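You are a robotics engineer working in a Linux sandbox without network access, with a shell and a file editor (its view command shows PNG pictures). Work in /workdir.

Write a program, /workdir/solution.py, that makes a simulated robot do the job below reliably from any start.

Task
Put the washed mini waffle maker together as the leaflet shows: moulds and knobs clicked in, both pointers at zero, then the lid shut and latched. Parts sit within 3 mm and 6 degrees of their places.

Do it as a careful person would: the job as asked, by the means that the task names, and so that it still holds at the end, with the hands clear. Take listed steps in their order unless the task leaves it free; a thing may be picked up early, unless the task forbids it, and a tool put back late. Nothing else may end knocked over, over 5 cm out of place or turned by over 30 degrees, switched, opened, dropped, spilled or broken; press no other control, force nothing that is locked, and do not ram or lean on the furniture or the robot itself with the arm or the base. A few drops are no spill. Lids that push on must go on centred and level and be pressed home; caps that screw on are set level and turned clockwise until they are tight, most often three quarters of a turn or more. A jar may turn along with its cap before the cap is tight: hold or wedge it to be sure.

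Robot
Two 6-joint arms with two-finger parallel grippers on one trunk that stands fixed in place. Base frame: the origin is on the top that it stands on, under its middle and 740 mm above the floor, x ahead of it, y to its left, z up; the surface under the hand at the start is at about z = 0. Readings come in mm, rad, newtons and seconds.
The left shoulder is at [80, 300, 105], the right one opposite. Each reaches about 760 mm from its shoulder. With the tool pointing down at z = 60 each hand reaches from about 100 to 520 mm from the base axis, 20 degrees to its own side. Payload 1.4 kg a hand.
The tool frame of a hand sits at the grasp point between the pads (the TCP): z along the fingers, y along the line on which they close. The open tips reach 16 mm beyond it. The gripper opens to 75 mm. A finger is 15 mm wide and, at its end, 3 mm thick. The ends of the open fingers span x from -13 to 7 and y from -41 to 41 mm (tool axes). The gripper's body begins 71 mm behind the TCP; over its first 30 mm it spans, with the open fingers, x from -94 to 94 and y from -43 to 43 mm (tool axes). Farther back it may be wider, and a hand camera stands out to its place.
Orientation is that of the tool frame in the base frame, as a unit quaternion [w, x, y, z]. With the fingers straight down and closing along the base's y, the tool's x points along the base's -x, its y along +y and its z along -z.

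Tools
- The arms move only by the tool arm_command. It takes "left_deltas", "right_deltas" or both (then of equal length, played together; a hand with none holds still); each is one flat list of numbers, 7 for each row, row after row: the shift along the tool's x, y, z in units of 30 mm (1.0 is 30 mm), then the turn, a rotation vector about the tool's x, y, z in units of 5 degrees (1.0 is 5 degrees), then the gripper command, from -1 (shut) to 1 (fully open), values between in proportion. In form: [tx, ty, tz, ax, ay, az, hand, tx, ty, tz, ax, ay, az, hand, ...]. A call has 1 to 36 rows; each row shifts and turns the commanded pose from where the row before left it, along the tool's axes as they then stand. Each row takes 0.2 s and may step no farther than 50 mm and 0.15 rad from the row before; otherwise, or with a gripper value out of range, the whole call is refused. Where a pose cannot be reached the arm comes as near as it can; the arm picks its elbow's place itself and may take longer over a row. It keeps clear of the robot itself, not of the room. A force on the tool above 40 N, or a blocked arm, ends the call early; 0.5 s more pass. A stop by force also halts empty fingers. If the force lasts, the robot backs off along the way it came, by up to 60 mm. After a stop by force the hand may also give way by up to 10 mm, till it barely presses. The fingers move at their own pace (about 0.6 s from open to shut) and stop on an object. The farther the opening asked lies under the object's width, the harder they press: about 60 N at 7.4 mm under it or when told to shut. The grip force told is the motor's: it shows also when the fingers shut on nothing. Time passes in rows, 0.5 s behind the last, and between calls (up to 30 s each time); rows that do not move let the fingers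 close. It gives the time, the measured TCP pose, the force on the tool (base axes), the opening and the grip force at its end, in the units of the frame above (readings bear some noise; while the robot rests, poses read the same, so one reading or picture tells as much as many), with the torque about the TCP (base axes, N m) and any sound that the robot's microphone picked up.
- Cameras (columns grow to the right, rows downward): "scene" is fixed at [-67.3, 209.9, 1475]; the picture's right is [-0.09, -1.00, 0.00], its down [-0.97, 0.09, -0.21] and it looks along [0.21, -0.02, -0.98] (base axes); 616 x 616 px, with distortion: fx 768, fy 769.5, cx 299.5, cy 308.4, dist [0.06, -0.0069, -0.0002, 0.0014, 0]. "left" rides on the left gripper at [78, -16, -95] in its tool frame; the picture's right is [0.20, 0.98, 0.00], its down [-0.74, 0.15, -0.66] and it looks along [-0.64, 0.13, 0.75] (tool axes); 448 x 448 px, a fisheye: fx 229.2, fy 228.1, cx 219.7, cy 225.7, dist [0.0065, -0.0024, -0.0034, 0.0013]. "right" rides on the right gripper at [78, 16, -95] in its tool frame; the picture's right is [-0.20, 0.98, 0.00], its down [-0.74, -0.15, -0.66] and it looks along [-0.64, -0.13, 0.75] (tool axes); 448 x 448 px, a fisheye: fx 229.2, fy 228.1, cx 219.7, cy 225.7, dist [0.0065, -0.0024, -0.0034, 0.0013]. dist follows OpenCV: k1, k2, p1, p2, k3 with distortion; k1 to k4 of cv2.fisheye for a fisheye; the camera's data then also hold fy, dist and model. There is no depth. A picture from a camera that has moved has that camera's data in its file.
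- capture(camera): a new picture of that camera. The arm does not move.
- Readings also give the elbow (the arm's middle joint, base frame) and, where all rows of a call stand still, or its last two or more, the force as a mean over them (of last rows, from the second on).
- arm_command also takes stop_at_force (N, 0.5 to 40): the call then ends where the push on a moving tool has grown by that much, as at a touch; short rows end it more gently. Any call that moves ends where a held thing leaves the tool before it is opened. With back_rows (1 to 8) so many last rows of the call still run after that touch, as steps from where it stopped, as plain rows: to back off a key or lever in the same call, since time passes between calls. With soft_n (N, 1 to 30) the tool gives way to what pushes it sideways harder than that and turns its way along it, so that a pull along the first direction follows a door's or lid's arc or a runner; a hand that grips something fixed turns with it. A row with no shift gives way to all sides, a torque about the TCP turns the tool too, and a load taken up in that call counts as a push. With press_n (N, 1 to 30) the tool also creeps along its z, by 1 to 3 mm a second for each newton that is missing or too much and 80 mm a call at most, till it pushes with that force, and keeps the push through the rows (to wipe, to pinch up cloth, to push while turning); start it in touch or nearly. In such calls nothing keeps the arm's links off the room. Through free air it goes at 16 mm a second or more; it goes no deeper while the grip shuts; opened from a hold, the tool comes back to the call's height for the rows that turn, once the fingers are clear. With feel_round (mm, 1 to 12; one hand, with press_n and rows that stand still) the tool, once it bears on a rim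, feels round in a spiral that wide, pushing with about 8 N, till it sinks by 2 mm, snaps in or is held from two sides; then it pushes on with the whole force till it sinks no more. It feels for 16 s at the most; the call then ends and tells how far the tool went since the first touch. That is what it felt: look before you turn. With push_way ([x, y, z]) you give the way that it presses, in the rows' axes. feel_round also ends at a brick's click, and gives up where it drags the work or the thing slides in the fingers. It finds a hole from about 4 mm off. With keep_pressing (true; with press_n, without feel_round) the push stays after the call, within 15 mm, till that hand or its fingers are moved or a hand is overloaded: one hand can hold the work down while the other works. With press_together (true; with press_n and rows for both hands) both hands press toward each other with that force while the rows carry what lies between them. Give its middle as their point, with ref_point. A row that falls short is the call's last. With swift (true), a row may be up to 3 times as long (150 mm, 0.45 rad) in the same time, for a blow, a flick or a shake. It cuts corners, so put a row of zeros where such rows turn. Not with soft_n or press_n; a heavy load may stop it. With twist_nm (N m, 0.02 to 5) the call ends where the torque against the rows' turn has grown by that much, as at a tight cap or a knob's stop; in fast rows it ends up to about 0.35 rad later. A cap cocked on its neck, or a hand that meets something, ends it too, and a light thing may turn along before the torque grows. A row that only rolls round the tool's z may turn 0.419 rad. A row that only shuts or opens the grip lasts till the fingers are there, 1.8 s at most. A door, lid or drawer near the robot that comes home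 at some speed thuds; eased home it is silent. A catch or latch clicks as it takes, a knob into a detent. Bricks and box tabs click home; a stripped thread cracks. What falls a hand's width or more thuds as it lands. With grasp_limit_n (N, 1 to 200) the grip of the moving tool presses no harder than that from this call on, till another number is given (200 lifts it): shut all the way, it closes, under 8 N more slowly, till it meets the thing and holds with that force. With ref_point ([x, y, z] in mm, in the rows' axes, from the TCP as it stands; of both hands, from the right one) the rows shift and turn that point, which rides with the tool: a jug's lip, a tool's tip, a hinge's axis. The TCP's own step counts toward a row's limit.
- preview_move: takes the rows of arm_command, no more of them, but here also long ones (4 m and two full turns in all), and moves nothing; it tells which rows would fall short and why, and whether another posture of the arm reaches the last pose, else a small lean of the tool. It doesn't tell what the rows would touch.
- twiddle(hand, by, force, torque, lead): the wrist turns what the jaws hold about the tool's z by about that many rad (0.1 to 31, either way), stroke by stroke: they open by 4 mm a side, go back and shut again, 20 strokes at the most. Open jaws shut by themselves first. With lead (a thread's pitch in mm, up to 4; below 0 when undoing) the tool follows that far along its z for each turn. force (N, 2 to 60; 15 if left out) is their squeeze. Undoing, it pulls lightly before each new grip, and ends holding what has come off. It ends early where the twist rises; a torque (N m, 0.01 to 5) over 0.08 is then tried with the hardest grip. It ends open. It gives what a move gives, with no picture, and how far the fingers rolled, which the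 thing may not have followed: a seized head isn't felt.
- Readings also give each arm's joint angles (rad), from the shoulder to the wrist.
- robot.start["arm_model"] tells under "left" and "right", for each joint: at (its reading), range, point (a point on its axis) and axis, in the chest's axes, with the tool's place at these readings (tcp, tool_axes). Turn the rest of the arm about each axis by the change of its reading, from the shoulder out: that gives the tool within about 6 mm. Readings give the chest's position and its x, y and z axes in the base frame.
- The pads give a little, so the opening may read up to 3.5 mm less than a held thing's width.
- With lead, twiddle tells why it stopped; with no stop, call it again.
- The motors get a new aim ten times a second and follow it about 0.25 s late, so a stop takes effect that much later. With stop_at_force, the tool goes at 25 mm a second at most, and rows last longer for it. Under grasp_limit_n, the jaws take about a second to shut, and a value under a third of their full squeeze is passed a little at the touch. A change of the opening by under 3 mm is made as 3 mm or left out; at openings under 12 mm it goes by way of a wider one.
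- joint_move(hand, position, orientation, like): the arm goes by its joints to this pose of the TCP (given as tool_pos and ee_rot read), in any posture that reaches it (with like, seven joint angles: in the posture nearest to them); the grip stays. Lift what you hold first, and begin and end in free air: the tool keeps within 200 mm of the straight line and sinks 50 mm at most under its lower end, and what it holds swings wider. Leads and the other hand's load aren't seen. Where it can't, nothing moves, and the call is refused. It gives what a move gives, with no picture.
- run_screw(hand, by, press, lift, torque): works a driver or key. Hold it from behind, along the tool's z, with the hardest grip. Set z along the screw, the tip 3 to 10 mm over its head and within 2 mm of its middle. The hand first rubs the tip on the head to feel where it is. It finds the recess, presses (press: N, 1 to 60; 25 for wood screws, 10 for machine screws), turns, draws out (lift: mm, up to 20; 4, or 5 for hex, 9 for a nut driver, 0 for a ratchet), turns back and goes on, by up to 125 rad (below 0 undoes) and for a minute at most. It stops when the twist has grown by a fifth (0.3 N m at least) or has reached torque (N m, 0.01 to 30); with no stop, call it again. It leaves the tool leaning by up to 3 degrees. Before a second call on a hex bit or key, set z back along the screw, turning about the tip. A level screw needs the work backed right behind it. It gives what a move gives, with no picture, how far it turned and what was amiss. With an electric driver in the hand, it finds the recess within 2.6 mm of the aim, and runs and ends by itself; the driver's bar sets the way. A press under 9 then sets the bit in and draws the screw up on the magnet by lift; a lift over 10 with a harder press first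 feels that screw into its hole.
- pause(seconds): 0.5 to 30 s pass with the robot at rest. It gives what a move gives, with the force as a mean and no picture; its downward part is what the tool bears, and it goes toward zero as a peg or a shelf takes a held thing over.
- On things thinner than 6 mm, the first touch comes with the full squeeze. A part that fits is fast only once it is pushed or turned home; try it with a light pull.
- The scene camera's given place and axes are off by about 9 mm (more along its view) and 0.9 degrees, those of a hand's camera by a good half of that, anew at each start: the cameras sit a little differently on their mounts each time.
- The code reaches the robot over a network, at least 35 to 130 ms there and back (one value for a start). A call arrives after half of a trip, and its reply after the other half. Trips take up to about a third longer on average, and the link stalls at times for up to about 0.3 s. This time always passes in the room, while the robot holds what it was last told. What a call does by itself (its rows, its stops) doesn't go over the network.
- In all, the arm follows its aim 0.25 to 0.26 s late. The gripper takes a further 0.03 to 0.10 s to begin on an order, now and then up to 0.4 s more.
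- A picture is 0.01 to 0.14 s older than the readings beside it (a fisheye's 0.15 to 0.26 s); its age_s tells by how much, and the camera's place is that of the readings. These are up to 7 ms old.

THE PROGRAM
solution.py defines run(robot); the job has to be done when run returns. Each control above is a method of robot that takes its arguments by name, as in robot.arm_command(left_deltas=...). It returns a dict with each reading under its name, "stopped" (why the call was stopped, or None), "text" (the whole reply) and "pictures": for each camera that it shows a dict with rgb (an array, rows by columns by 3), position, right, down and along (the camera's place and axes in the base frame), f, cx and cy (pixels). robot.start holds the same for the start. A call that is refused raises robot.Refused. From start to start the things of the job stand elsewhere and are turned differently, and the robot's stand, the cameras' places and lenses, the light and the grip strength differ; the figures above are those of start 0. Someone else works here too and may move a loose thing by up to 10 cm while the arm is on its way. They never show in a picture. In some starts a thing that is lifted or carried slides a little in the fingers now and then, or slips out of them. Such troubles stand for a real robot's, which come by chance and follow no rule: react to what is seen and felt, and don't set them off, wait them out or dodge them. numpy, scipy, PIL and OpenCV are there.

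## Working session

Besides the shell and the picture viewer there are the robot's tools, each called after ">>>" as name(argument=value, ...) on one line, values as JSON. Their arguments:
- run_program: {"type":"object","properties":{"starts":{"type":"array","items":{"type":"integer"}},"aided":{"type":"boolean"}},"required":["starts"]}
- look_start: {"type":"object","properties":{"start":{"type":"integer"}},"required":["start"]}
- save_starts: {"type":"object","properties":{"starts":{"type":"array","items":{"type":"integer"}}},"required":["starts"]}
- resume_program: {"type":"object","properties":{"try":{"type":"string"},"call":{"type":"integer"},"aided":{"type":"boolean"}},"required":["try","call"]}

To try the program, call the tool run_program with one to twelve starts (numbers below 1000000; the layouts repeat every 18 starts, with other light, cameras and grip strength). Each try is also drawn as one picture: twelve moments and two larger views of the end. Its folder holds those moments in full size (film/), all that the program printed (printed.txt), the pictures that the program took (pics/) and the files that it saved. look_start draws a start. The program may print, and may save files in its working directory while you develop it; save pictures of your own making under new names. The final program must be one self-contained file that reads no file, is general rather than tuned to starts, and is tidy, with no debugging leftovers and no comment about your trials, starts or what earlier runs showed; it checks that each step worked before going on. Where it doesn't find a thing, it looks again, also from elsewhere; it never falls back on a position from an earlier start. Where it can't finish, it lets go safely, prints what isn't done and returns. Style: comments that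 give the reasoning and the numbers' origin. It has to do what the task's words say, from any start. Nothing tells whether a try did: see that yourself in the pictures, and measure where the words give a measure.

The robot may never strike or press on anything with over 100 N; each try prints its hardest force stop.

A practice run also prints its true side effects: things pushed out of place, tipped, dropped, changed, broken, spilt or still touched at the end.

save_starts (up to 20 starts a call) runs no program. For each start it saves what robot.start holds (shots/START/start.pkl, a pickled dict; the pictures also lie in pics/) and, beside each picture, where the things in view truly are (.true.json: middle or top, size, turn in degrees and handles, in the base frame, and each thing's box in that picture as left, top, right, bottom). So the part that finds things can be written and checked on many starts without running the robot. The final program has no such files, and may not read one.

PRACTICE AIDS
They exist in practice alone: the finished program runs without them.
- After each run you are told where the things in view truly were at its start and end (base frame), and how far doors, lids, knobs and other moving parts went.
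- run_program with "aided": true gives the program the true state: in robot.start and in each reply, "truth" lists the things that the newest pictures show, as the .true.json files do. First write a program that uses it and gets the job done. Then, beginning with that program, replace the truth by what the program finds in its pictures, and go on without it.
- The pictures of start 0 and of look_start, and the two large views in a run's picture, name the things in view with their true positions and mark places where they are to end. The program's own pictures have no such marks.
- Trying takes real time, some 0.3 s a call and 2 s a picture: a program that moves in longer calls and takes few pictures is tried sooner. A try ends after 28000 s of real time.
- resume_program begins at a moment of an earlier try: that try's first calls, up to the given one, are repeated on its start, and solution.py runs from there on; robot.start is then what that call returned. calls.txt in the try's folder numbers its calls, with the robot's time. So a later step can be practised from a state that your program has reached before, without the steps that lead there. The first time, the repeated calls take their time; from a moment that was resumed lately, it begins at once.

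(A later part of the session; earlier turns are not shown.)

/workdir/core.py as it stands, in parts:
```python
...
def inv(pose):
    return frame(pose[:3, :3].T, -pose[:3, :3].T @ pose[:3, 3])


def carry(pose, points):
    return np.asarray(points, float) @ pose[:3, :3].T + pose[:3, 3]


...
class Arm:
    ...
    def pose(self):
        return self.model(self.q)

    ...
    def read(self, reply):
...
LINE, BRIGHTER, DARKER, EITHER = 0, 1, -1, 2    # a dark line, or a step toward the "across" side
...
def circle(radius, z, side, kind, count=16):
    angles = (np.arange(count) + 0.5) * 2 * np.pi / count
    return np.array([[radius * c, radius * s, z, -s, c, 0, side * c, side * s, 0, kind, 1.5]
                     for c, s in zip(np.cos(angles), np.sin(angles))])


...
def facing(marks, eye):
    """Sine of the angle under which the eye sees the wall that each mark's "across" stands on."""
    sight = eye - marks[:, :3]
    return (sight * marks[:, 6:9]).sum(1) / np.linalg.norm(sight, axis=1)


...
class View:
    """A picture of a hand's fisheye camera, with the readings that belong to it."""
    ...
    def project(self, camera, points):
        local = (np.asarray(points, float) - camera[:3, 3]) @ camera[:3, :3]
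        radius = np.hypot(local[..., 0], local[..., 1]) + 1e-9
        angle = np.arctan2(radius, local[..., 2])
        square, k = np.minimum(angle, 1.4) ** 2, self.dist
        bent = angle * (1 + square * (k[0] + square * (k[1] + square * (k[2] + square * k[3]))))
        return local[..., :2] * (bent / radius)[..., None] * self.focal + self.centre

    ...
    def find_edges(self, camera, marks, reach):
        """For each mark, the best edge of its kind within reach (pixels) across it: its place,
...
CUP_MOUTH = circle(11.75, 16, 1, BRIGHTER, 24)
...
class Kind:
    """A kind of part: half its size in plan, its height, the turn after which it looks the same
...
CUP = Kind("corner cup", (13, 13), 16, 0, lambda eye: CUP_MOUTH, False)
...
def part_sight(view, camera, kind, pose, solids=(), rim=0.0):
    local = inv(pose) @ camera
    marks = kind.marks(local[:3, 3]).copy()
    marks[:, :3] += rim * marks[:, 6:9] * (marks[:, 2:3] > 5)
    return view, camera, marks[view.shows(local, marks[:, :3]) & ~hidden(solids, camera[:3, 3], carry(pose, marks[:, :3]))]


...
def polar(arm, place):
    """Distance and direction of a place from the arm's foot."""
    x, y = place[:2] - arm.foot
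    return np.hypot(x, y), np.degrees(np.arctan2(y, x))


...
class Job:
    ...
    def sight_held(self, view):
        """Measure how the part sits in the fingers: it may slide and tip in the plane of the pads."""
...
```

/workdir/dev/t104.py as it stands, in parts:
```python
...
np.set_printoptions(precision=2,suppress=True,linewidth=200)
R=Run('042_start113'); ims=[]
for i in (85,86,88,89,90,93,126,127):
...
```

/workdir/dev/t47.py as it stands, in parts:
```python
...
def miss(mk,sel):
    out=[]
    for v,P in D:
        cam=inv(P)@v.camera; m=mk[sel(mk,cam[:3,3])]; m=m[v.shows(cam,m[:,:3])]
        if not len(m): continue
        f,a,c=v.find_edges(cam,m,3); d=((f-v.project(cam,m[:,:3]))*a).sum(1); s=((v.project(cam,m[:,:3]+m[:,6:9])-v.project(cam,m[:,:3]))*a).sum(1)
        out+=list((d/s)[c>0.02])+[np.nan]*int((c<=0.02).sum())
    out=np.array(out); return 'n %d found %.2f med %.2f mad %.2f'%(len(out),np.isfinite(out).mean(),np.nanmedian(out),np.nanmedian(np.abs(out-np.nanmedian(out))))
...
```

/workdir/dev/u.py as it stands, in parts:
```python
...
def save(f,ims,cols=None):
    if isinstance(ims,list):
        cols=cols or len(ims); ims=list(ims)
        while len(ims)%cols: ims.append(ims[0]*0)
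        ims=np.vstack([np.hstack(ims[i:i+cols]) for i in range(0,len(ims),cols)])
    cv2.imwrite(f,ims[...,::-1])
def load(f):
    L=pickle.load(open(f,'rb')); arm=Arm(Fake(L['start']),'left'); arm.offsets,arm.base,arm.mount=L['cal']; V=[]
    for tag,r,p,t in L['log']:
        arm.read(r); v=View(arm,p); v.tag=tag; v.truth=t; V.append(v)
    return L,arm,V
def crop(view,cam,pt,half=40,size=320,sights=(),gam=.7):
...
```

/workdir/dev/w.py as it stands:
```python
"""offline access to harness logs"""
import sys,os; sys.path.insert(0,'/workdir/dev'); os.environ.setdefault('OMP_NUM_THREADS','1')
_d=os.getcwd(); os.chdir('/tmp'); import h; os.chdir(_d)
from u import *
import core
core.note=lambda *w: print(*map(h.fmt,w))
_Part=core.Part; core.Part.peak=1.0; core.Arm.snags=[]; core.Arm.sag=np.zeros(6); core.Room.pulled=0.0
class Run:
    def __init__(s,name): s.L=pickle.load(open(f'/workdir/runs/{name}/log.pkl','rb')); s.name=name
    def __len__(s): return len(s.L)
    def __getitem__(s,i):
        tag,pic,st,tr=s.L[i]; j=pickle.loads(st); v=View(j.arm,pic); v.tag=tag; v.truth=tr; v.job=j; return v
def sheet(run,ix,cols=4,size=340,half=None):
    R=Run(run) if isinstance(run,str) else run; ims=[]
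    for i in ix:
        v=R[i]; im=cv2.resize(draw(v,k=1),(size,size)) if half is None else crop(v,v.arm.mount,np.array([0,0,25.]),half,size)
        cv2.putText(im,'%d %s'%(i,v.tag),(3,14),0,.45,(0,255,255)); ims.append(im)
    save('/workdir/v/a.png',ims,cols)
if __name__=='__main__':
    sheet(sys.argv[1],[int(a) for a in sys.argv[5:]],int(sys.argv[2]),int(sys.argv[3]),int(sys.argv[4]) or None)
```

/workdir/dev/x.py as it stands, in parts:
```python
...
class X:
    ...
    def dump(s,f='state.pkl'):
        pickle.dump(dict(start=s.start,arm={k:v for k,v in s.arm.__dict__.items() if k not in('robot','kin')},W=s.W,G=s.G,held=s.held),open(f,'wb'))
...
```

View /workdir/v/a.png

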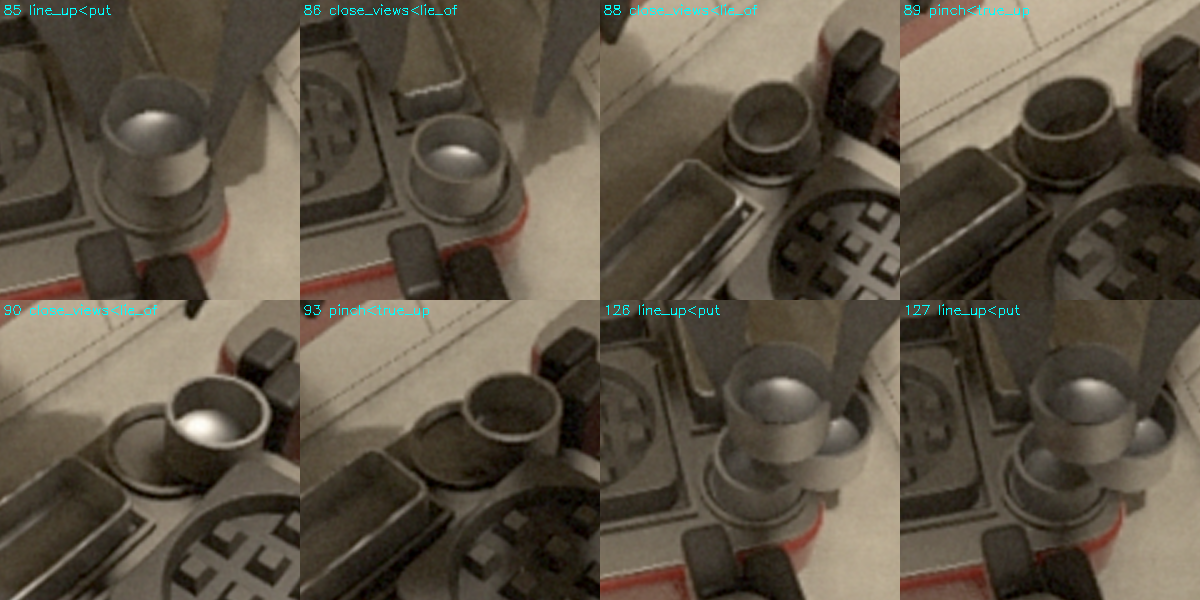

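```bash
cd /workdir && cat > dev/t105.py <<'E'
from w import *
import glob,re
for d in sorted(glob.glob('runs/04[1-9]_start*')):
    L=open(d+'/notes.txt').read().split('\n'); R=None
    for k,l in enumerate(L):
        m=re.search(r'p(\d+)   left ([-\d.]+) ([-\d.]+)',l)
        if not m or '  left' in L[k-1]: continue
        hl=[x for x in L[:k] if ' hold ' in x][-1]
        if 'mould' not in hl: continue
        R=R or Run(d[5:]); j=pickle.loads(R.L[int(m[1])][2]); a=j.arm
        zs=[re.search(r'left ([-\d.]+) ([-\d.]+)',x)[2] for x in L[k:k+6] if '  left' in x]
        print(d[-3:],'r %.0f lean %.0f roll %.1f'%(polar(a,a.pose[:3,3])[0],np.degrees(np.arccos(-a.pose[2,2])),a.q[5]),zs)
E
python dev/t105.py; grep -h "slid\|hold [dcht]\|came down.*2, 3" runs/042_start1{08,10,14,17,20}/notes.txt | cut -c1-100 | awk '/slid/{n++; if(n%4)next} {print}' | head -50;  grep -B7 "TROUBLE" runs/042_start112/notes.txt | grep "held\|TROUBLE\|press\|down\|gripped" | cut -c1-100 | head -40
```

```text
101 r 588 lean 44 roll -1.5 ['14.27', '-0.60', '-1.62', '-2.27']
101 r 586 lean 44 roll -1.5 ['14.48', '-0.24', '-1.45', '-1.73']
101 r 579 lean 31 roll 0.0 ['14.67', '14.41', '13.84', '13.39']
102 r 607 lean 38 roll 0.0 ['15.50', '15.34', '14.54', '13.87']
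105 r 390 lean 3 roll -0.0 ['13.19', '12.88', '12.88']
105 r 635 lean 38 roll -1.5 ['14.70', '13.66', '12.47', '11.58', '11.03']
t92 r 423 lean 3 roll 0.1 ['14.23', '13.96', '14.25']
t92 r 584 lean 26 roll -1.4 ['15.41', '14.73', '13.66', '13.48']
t93 r 586 lean 32 roll -0.8 ['14.69', '14.42', '13.50', '13.19']
t94 r 578 lean 26 roll -1.5 ['13.98', '13.55', '12.65']
t94 r 597 lean 26 roll -1.5 ['14.25', '13.64', '12.90', '12.34']
t95 r 596 lean 26 roll 1.5 ['13.79', '13.53', '12.78', '12.51']
t95 r 609 lean 38 roll -0.8 ['14.34', '14.13', '12.93', '12.23', '10.00']
t96 r 565 lean 26 roll -0.6 ['13.34', '12.75', '12.31']
t99 r 544 lean 20 roll -1.5 ['13.01', '12.71', '12.50']
t99 r 570 lean 20 roll 1.5 ['14.67', '14.28', '13.58']
110 r 420 lean 3 roll 0.7 ['13.31', '13.58', '13.74']
110 r 582 lean 26 roll -1.5 ['16.51', '13.28', '12.36', '12.17']
111 r 604 lean 38 roll -0.0 ['16.10', '16.21', '15.23', '15.03']
112 r 579 lean 26 roll -1.5 ['14.50', '14.26', '13.17']
112 r 599 lean 26 roll -1.5 ['15.29', '14.69', '13.97', '13.66']
113 r 430 lean 3 roll -0.0 ['13.45', '12.77', '12.85']
113 r 596 lean 26 roll 1.5 ['14.03', '13.82', '12.84', '12.58']
113 r 610 lean 38 roll -0.7 ['15.93', '15.47', '14.76', '0.41', '-0.21']
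113 r 545 lean 14 roll -1.5 ['13.18', '12.78', '12.68']
114 r 556 lean 32 roll -0.6 ['15.95', '15.78', '14.91']
117 r 383 lean 3 roll -0.0 ['13.76', '13.44', '13.65']
117 r 544 lean 20 roll -1.5 ['14.00', '13.67', '13.47']
117 r 571 lean 20 roll 1.5 ['14.31', '14.39', '13.79']
120 r 604 lean 37 roll 0.0 ['16.75', '16.60', '15.39', '15.14']
91 p23 hold heat knob [300.5 203.4] 39.00 27.00 lean 0.00 cost 4.20
101 p24   slid 1.35 [  5.1 -32.5   1. ] [-5.3  2.9  0. ] 26.00
110 p25 hold corner cup [347.3 179.6] 38.00 26 lean 0.00 cost 11.38
119 p26   slid 1.39 [ -4.6 -24.1  -0.2] [-5.8  4.3 -0.8] 23.50
339 p58 hold drip trough [140.6 268.7] 34.00 22 lean 31.47 cost 81.10
345 p59   came down [-0.4  0.3  0.1] [2, 3]
348 p59   slid 1.52 [  8.7 -10.3   0.1] [-2.6  4.6 -0.1] 21.50
352 p59   slid 0.70 [ 29.  -34.6  -0.1] [-1.9  4.  -0.2] 21.50
356 p59   slid 0.50 [ 47.1 -57.9   0. ] [-3.4  4.7 -0.6] 21.50
325 p59 hold drip trough [167.5 286.3] 36 None lean 6.00 cost 74.47
332 p60   came down [-0.6  0.1  3.2] [2, 3]
334 p60   slid 3.39 [ 2.9 -1.8 -0.3] [-4.6  1.8  1.4] 36.00
338 p60   slid 0.80 [ 32.6 -13.5   0.3] [-3.6  3.  -0.6] 35.90
342 p60   slid 0.97 [ 60.3 -24.6   1. ] [-4.5  2.1 -0.7] 35.90
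353 p62   came down [-0.9  0.4 -0.8] [2, 3]
476 p89 hold timer knob [279.1  86. ] 39.00 27.00 lean 0.00 cost 2.00
487 p90   slid 0.69 [-19.  -18.7   0.3] [-2.4  4.2 -0.7] 25.70
576 p96   came down [-0.  -0.3  0.1] [2, 3]
192 p43   came down [-1.1  0.2 21.5] [2, 3]
348 p68 hold drip trough [133.5 319.7] 36 None lean 6.00 cost 141.32
355 p69   came down [0.8 0.3 0.5] [2, 3]
357 p69   slid 1.49 [ 2.8 13.9 -0.8] [-1.8 -4.2 -0.8] 35.60
361 p69   slid 0.51 [11.6 43.8  0.1] [-0.5 -4.  -1.1] 35.60
365 p69   slid 0.37 [19.6 73.5  0.1] [-3.  -3.6 -0.7] 35.60
369 p69   slid 1.76 [ 26.8 102.   -0.5] [-1.9 -4.6 -0.2] 35.60
549 p102   came down [-0.8  0.3 -0.3] [2, 3]
316 p63 hold drip trough [152.  307.1] 36 None lean 0.00 cost 132.99
322 p64   came down [-1.9 -0.4  5.3] [2, 3]
325 p64   slid 2.47 [-4.2 21.5 -0.3] [-2.1 -4.5  2.1] 35.90
329 p64   slid 1.67 [-3.2 54.8 -0.3] [-1.9 -4.2 -1.2] 35.90
333 p64   slid 1.63 [-6.7 83.6  0.2] [-2.3 -2.9 -1.3] 35.90
337 p64   slid 0.85 [ -8.5 115.4  -0.4] [-1.3 -3.7 -1.2] 35.90
441 p86   came down [-0.4 -0.1 -0.9] [2, 3]
465 p91   came down [ 0.6 -0.3 -0.4] [2, 3]
197 p40   came down [ 0.1  0.1 -0.2] [2, 3]
281 p54 hold drip trough [156.3 323.1] 20 0 lean 6.00 cost 76.63
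287 p55   came down [-1.  -0.8 -0.1] [2, 3]
289 p55   slid 5.55 [1.4 0.  0.5] [-5.6 -0.2  1.7] 2.00
293 p55   slid 3.45 [31.1  7.3  0.9] [-6.  -0.3  4.2] 2.00
297 p55   slid 1.49 [61.3 15.3  1.4] [-6.3 -0.6  4.4] 2.00
314 p59   came down [-0.3  0.3 -0.4] [2, 3]
449 p86 hold timer knob [275.4 199.2] 39.00 27.00 lean 0.00 cost 9.04
459 p87   slid 0.56 [ 24.6 -20.7   0.5] [-3.5  2.9  0.2] 25.80
506 p91   came down [-0.3  0.5 -0.5] [2, 3]
508 p78   down [-1.8 -0.3  2.3  0.2 -0.2 -0. ]
509 p78   press 12 [ 0.8 -0.  -0.7  0.4 -0.5  0.1] 0
510 p78   press 20 [ 1.  -0.  -1.6  0.3 -0.9 -0. ] 0
511 p78   press 25 [ 1.2 -0.1 -2.2  0.1 -1.4 -0. ] 0
512 p78   press 30 [-0.6  0.2 -4.1 -0.  -1.6  0.1] 0
517 p78 TROUBLE the mould does not go into its seat
654 p104   came down [ 1.  -0.7  1.3] [1, 2]
655 p104   gripped 23.80 [ 1.3 -0.2  1.2  0.2  0.1  0.3]
657 p105   held 0.15 2 28 [ 0.1  0.3  0.4  0.1 -0.   0.1]
657 p105 TROUBLE the corner cup has shifted in the fingers
659 p105 set down at [284.4  98. ]
676 p107   came down [-2.4  1.4  2.2] [1, 2]
677 p107   gripped 24.50 [-2.4  0.7  2.4  0.2 -0.1  0.1]
680 p108   held 0.42 5 28 [-0.4  0.1 -3.7  0.1 -0.2 -0.1]
680 p108 TROUBLE the corner cup has shifted in the fingers
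682 p108 set down at [281.6 100.5]
699 p110   came down [-0.1  0.2  0.4] [1, 2]
700 p110   gripped 24.50 [-0.1 -0.1  0.4  0.3  0.   0.3]
703 p111   held 0.29 4 28 [0.  0.2 0.9 0.1 0.5 0. ]
703 p111 TROUBLE the corner cup has shifted in the fingers
705 p111 set down at [283.5  98.9]
722 p113   came down [-1.2 -0.2  1. ] [1, 2]
723 p113   gripped 24.70 [-0.6  0.9  1.1  0.4 -0.   0.2]
726 p114   held 0.27 4 28 [0.1 0.5 1.2 0.2 0.1 0. ]
726 p114 TROUBLE the corner cup has shifted in the fingers
728 p114 set down at [283.1  99.2]
747 p116   came down [-1.   0.7  0.5] [1, 2]
748 p116   gripped 25.00 [-1.2  0.2  0.6  0.4 -0.3 -0. ]
751 p117   held 0.29 4 28 [ 0.   0.3 -0.1  0.1 -0.1 -0. ]
751 p117 TROUBLE the corner cup has shifted in the fingers
```

```bash
cd /workdir && cat > dev/t106.py <<'E'
from w import *
np.set_printoptions(precision=2,suppress=True,linewidth=200)
ims=[]
import re
for name in ('042_start112','042_start120','042_start113'):
    R=Run(name); L=open('runs/%s/notes.txt'%name).read().split('\n')
    ix=[int(m[1]) for l in L for m in [re.search(r'p(\d+)   held ([\d.]+) (\d+)',l)] if m and float(m[2])<0.5 and int(m[3])<12]
    for i in ix[:7]:
        v=R[i]; j=v.job; a=j.arm
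        if j.held.kind is not CUP: continue
        im=crop(v,a.mount,carry(j.gripped,(0,0,12)),32,260); cv2.putText(im,'%s %d'%(name[-3:],i),(3,14),0,.45,(0,255,255)); ims.append(im)
save('/workdir/v/a.png',ims[:10],5)
E
python dev/t106.py; grep -n "^def crop" -A8 dev/u.py; grep -n "class Fit" -A62 src/30_vision.py; grep -n "def find_edges" -A28 src/30_vision.py
```

```text
23:def crop(view,cam,pt,half=40,size=320,sights=(),gam=.7):
24-    u=view.project(cam,pt); k=size/(2*half)
25-    A=np.array([[-k,0,size/2+k*u[0]],[0,-k,size/2+k*u[1]]])
26-    im=cv2.warpAffine((255*(view.rgb/255.)**gam).astype(np.uint8),A,(size,size),flags=cv2.INTER_CUBIC)
27-    for s in sights:
28-        c,m=s[0],s[1]; hits=s[2] if len(s)>2 and len(s[2])==len(m) else np.ones(len(m),bool)
29-        for p,h in zip(view.project(c,m[:,:3]),hits): cv2.circle(im,tuple(((A@np.r_[p,1])*16).astype(int).tolist()),24,(0,255,0) if h else (255,0,255),-1,cv2.LINE_AA,4)
30-    return im
133:class Fit:
134-    """A thing's pose after fitting its marks to one or more views.
135-
136-    sights(pose) lists (view, camera, marks in the thing's own frame). The pose may leave the prior
137-    by about spread (mm and degrees, in the thing's axes). The search narrows by reaches.
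138-    """
139-
140-    def __init__(self, sights, prior, spread, reaches, start=None, faint=0.04):
141-        stiffness = 1 / np.r_[spread[:3], np.radians(spread[3:])] ** 2
142-        nudges = [from_six(six) for six in np.diag([0.1, 0.1, 0.1, 0.001, 0.001, 0.001])]
143-        self.pose = prior if start is None else start
144-        self.share, self.count, self.error = 0.0, 0, np.full(6, np.inf)
145-        for reach in reaches:
146-            rows, used = [], sights(self.pose)
147-            for view, camera, marks in used:
148-                if len(marks):
149-                    local = inv(self.pose) @ camera
150-                    found, across, contrast = view.find_edges(local, marks, reach)
151-                    misses = [((view.project(inv(nudge) @ local, marks[:, :3]) - found) * across).sum(1)
152-                              for nudge in [np.eye(4)] + nudges]
153-                    rows.append(np.column_stack([contrast] + misses))
154-            if not rows:
155-                return
156-            rows = np.vstack(rows)
157-            trust, miss = np.minimum(rows[:, 0] / faint, 1), rows[:, 1]
158-            slopes = (rows[:, 2:] - miss[:, None]) / [0.1, 0.1, 0.1, 0.001, 0.001, 0.001]
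159-            off, step = to_six(inv(prior) @ self.pose), np.zeros(6)
160-            for scale in reach * np.array([0.6, 0.4, 0.3, 0.2, 0.2, 0.2]):
161-                # Cauchy weights: marks that found the wrong edge soon count for nothing.
162-                weight = trust ** 2 / (1 + ((miss + slopes @ step) / scale) ** 2) / (2 * scale) ** 2
163-                normal = slopes.T @ (slopes * weight[:, None]) + np.diag(stiffness)
164-                step = -np.linalg.solve(normal, slopes.T @ (weight * miss) + stiffness * off)
165-            self.pose = self.pose @ from_six(step)
166-        self.marks = np.vstack([marks for _, _, marks in used])
167-        self.hits = (np.abs(miss + slopes @ step) < 0.7) & (trust > 0.5)
168-        self.share, self.count = self.hits.mean(), int(self.hits.sum())
169-        self.covariance = np.linalg.inv(normal)
170-        self.error = np.sqrt(np.diag(self.covariance))
171-
172-
173-def calibrate_mount(arm, views):
174-    """Where the camera sits on the hand, from the outline of the dark fingers at several openings."""
175-    mirror = np.eye(4) if arm.hand == "left" else MIRROR
176-    nominal = MOUNT[arm.hand]
177-    # The fitted thing is the hand, in a frame at the nominal camera, where the mount's errors arise.
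178-    sights = [(view, np.eye(4), moved(inv(nominal) @ mirror, np.vstack(
179-        [moved(shift(y=side * view.width / 2), edge(a, b, out, BRIGHTER, 6.0))
180-         for side, a, b, out, least in FINGER_EDGES if view.width >= least]))) for view in views]
181-    fit = Fit(lambda pose: sights, np.eye(4), (6, 6, 6, 0.5, 0.5, 0.5), (25, 15, 8, 4, 3, 2), faint=0.15)
182-    if fit.share < 0.5:
183-        raise Trouble("the %s camera does not make out its fingers" % arm.hand)
184-    arm.mount = nominal @ inv(fit.pose)
185-    for view in views:
186-        view._free = None
187-    return fit
188-
108:    def find_edges(self, camera, marks, reach):
109-        """For each mark, the best edge of its kind within reach (pixels) across it: its place,
110-        the direction across in the picture, and its contrast relative to the brightness there."""
111-        blur, fine = max(0.8, reach / 5), 0.5
112-        along = marks[:, None, 3:6] * marks[:, 10, None, None] * np.linspace(-0.8, 0.8, 5)[:, None]
113-        pixels = self.project(camera, marks[:, None, :3] + along)
114-        across = (pixels[:, 4] - pixels[:, 0])[:, ::-1] * [-1, 1]
115-        across /= np.linalg.norm(across, axis=1, keepdims=True) + 1e-9
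116-        side = self.project(camera, marks[:, :3] + marks[:, 6:9] / 2) - pixels[:, 2]
117-        across *= np.where((side * across).sum(1, keepdims=True) < 0, -1, 1)
118-        steps = np.arange(-reach - 3, reach + 3.01, fine)
119-        profile = self.sample(self.gray, pixels[:, :, None] + across[:, None, None] * steps[:, None]).mean(1)
120-        slope = gaussian_filter1d(profile, blur / fine, order=1) * blur / fine
121-        bend = gaussian_filter1d(profile, blur / fine, order=2) * (blur / fine) ** 2
122-        kind = marks[:, 9:10]
123-        signal = np.where(kind == LINE, bend, np.where(kind == EITHER, np.abs(slope), slope * kind))
124-        contrast = (signal - (kind == LINE) * np.abs(slope) / 2) / (gaussian_filter1d(profile, 6) + 10)
125-        peak = (signal >= np.roll(signal, 1, 1)) & (signal > np.roll(signal, -1, 1)) & (np.abs(steps) <= reach)
126-        merit = np.where(peak, contrast * np.exp(-0.5 * (steps / reach) ** 2), 0)
127-        row, best = np.arange(len(marks)), merit.argmax(1).clip(1, len(steps) - 2)
128-        before, top, after = (signal[row, best + i] for i in (-1, 0, 1))
129-        offset = steps[best] + fine * np.clip((before - after) / np.minimum(2 * (before + after) - 4 * top, -1e-9), -1, 1)
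130-        return pixels[:, 2] + across * offset[:, None], across, np.where(merit[row, best] > 0, contrast[row, best], 0)
131-
132-
133-class Fit:
134-    """A thing's pose after fitting its marks to one or more views.
135-
136-    sights(pose) lists (view, camera, marks in the thing's own frame). The pose may leave the prior
```

View /workdir/v/a.png

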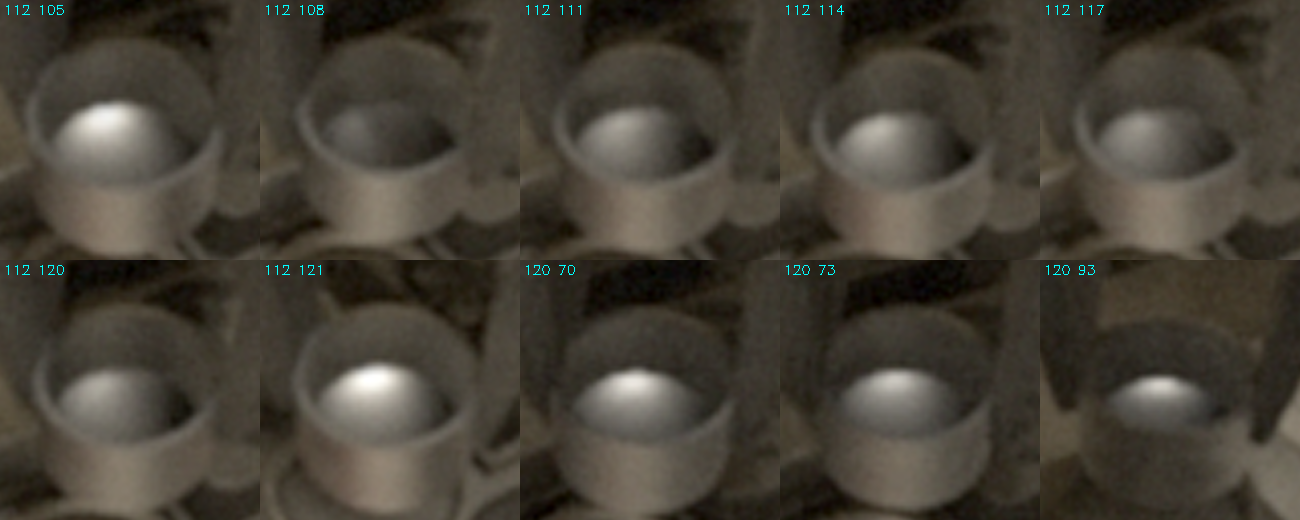

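```bash
cd /workdir && cat > dev/t107.py <<'E'
from w import *
import glob,re
np.set_printoptions(precision=2,suppress=True,linewidth=200)
V=[]
for d in sorted(glob.glob('runs/04[1-9]_start*')):
    R=Run(d[5:])
    for i in range(len(R)):
        if R.L[i][0]=='line_up<put':
            j=pickle.loads(R.L[i][2])
            if j.held.kind is CUP: V.append((d[-3:],i,R.L[i]))
pickle.dump(V,open('/tmp/heldcups.pkl','wb')); print(len(V))
E
python dev/t107.py; cat > dev/t108.py <<'E'
from w import *
np.set_printoptions(precision=2,suppress=True,linewidth=200)
core.note=lambda *w:None
V=pickle.load(open('/tmp/heldcups.pkl','rb'))
def mk(rf,zf,far):
    FL=circle(rf,zf,1,DARKER,24); FT=circle(13,0,1,EITHER,24)
    def marks(eye):
        mouth=CUP_MOUTH.copy()
        through=FL[:,:2]+(eye[:2]-FL[:,:2])*(16-zf)/(eye[2]-zf)
        return np.vstack([mouth,FL[np.linalg.norm(through,axis=1)<10],FT[facing(FT,eye)>0.3]])
    return marks
res=[]
for n,i,(tag,pic,st,tr) in V:
    j=pickle.loads(st); v=View(j.arm,pic); mount=j.arm.mount
    try: j.sight_held(v)
    except Trouble: continue
    P=j.held.pose; K=Kind('c',(13,13),16,0,mk(11.75,1.1,0),False)
    m=part_sight(v,mount,K,P)[2]; local=inv(P)@mount
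    f,ac,c=v.find_edges(local,m,4); miss=((f-v.project(local,m[:,:3]))*ac).sum(1)
    r=[]
    for z in (16,1.1,0):
        s=(np.abs(m[:,2]-z)<.01); g=s&(c>0.03); r+=[s.sum(),g.sum(),np.median(miss[g]) if g.any() else np.nan,np.median(c[s])]
    res.append(r)
res=np.array(res); print(np.nanpercentile(res,[5,25,50,75,95],axis=0))
E
python dev/t108.py
```

```text
149
[[12.    7.1  -0.32  0.03  0.1   0.   -3.07  0.02  5.    5.   -2.25  0.05]
 [12.   10.   -0.1   0.07  7.    3.   -0.94  0.04  7.    6.   -1.81  0.08]
 [13.   12.    0.06  0.11  7.    6.    1.89  0.22  7.    7.   -1.37  0.13]
 [14.   13.    0.29  0.19  7.    7.    2.65  0.27  7.    7.   -0.6   0.16]
 [15.   14.    1.61  0.32  8.    8.    3.32  0.36  8.9   8.    1.06  0.25]]
numpy/_core/fromnumeric.py:3860: RuntimeWarning: Mean of empty slice.
  return _methods._mean(a, axis=axis, dtype=dtype,
numpy/_core/_methods.py:144: RuntimeWarning: invalid value encountered in scalar divide
  ret = ret.dtype.type(ret / rcount)
```

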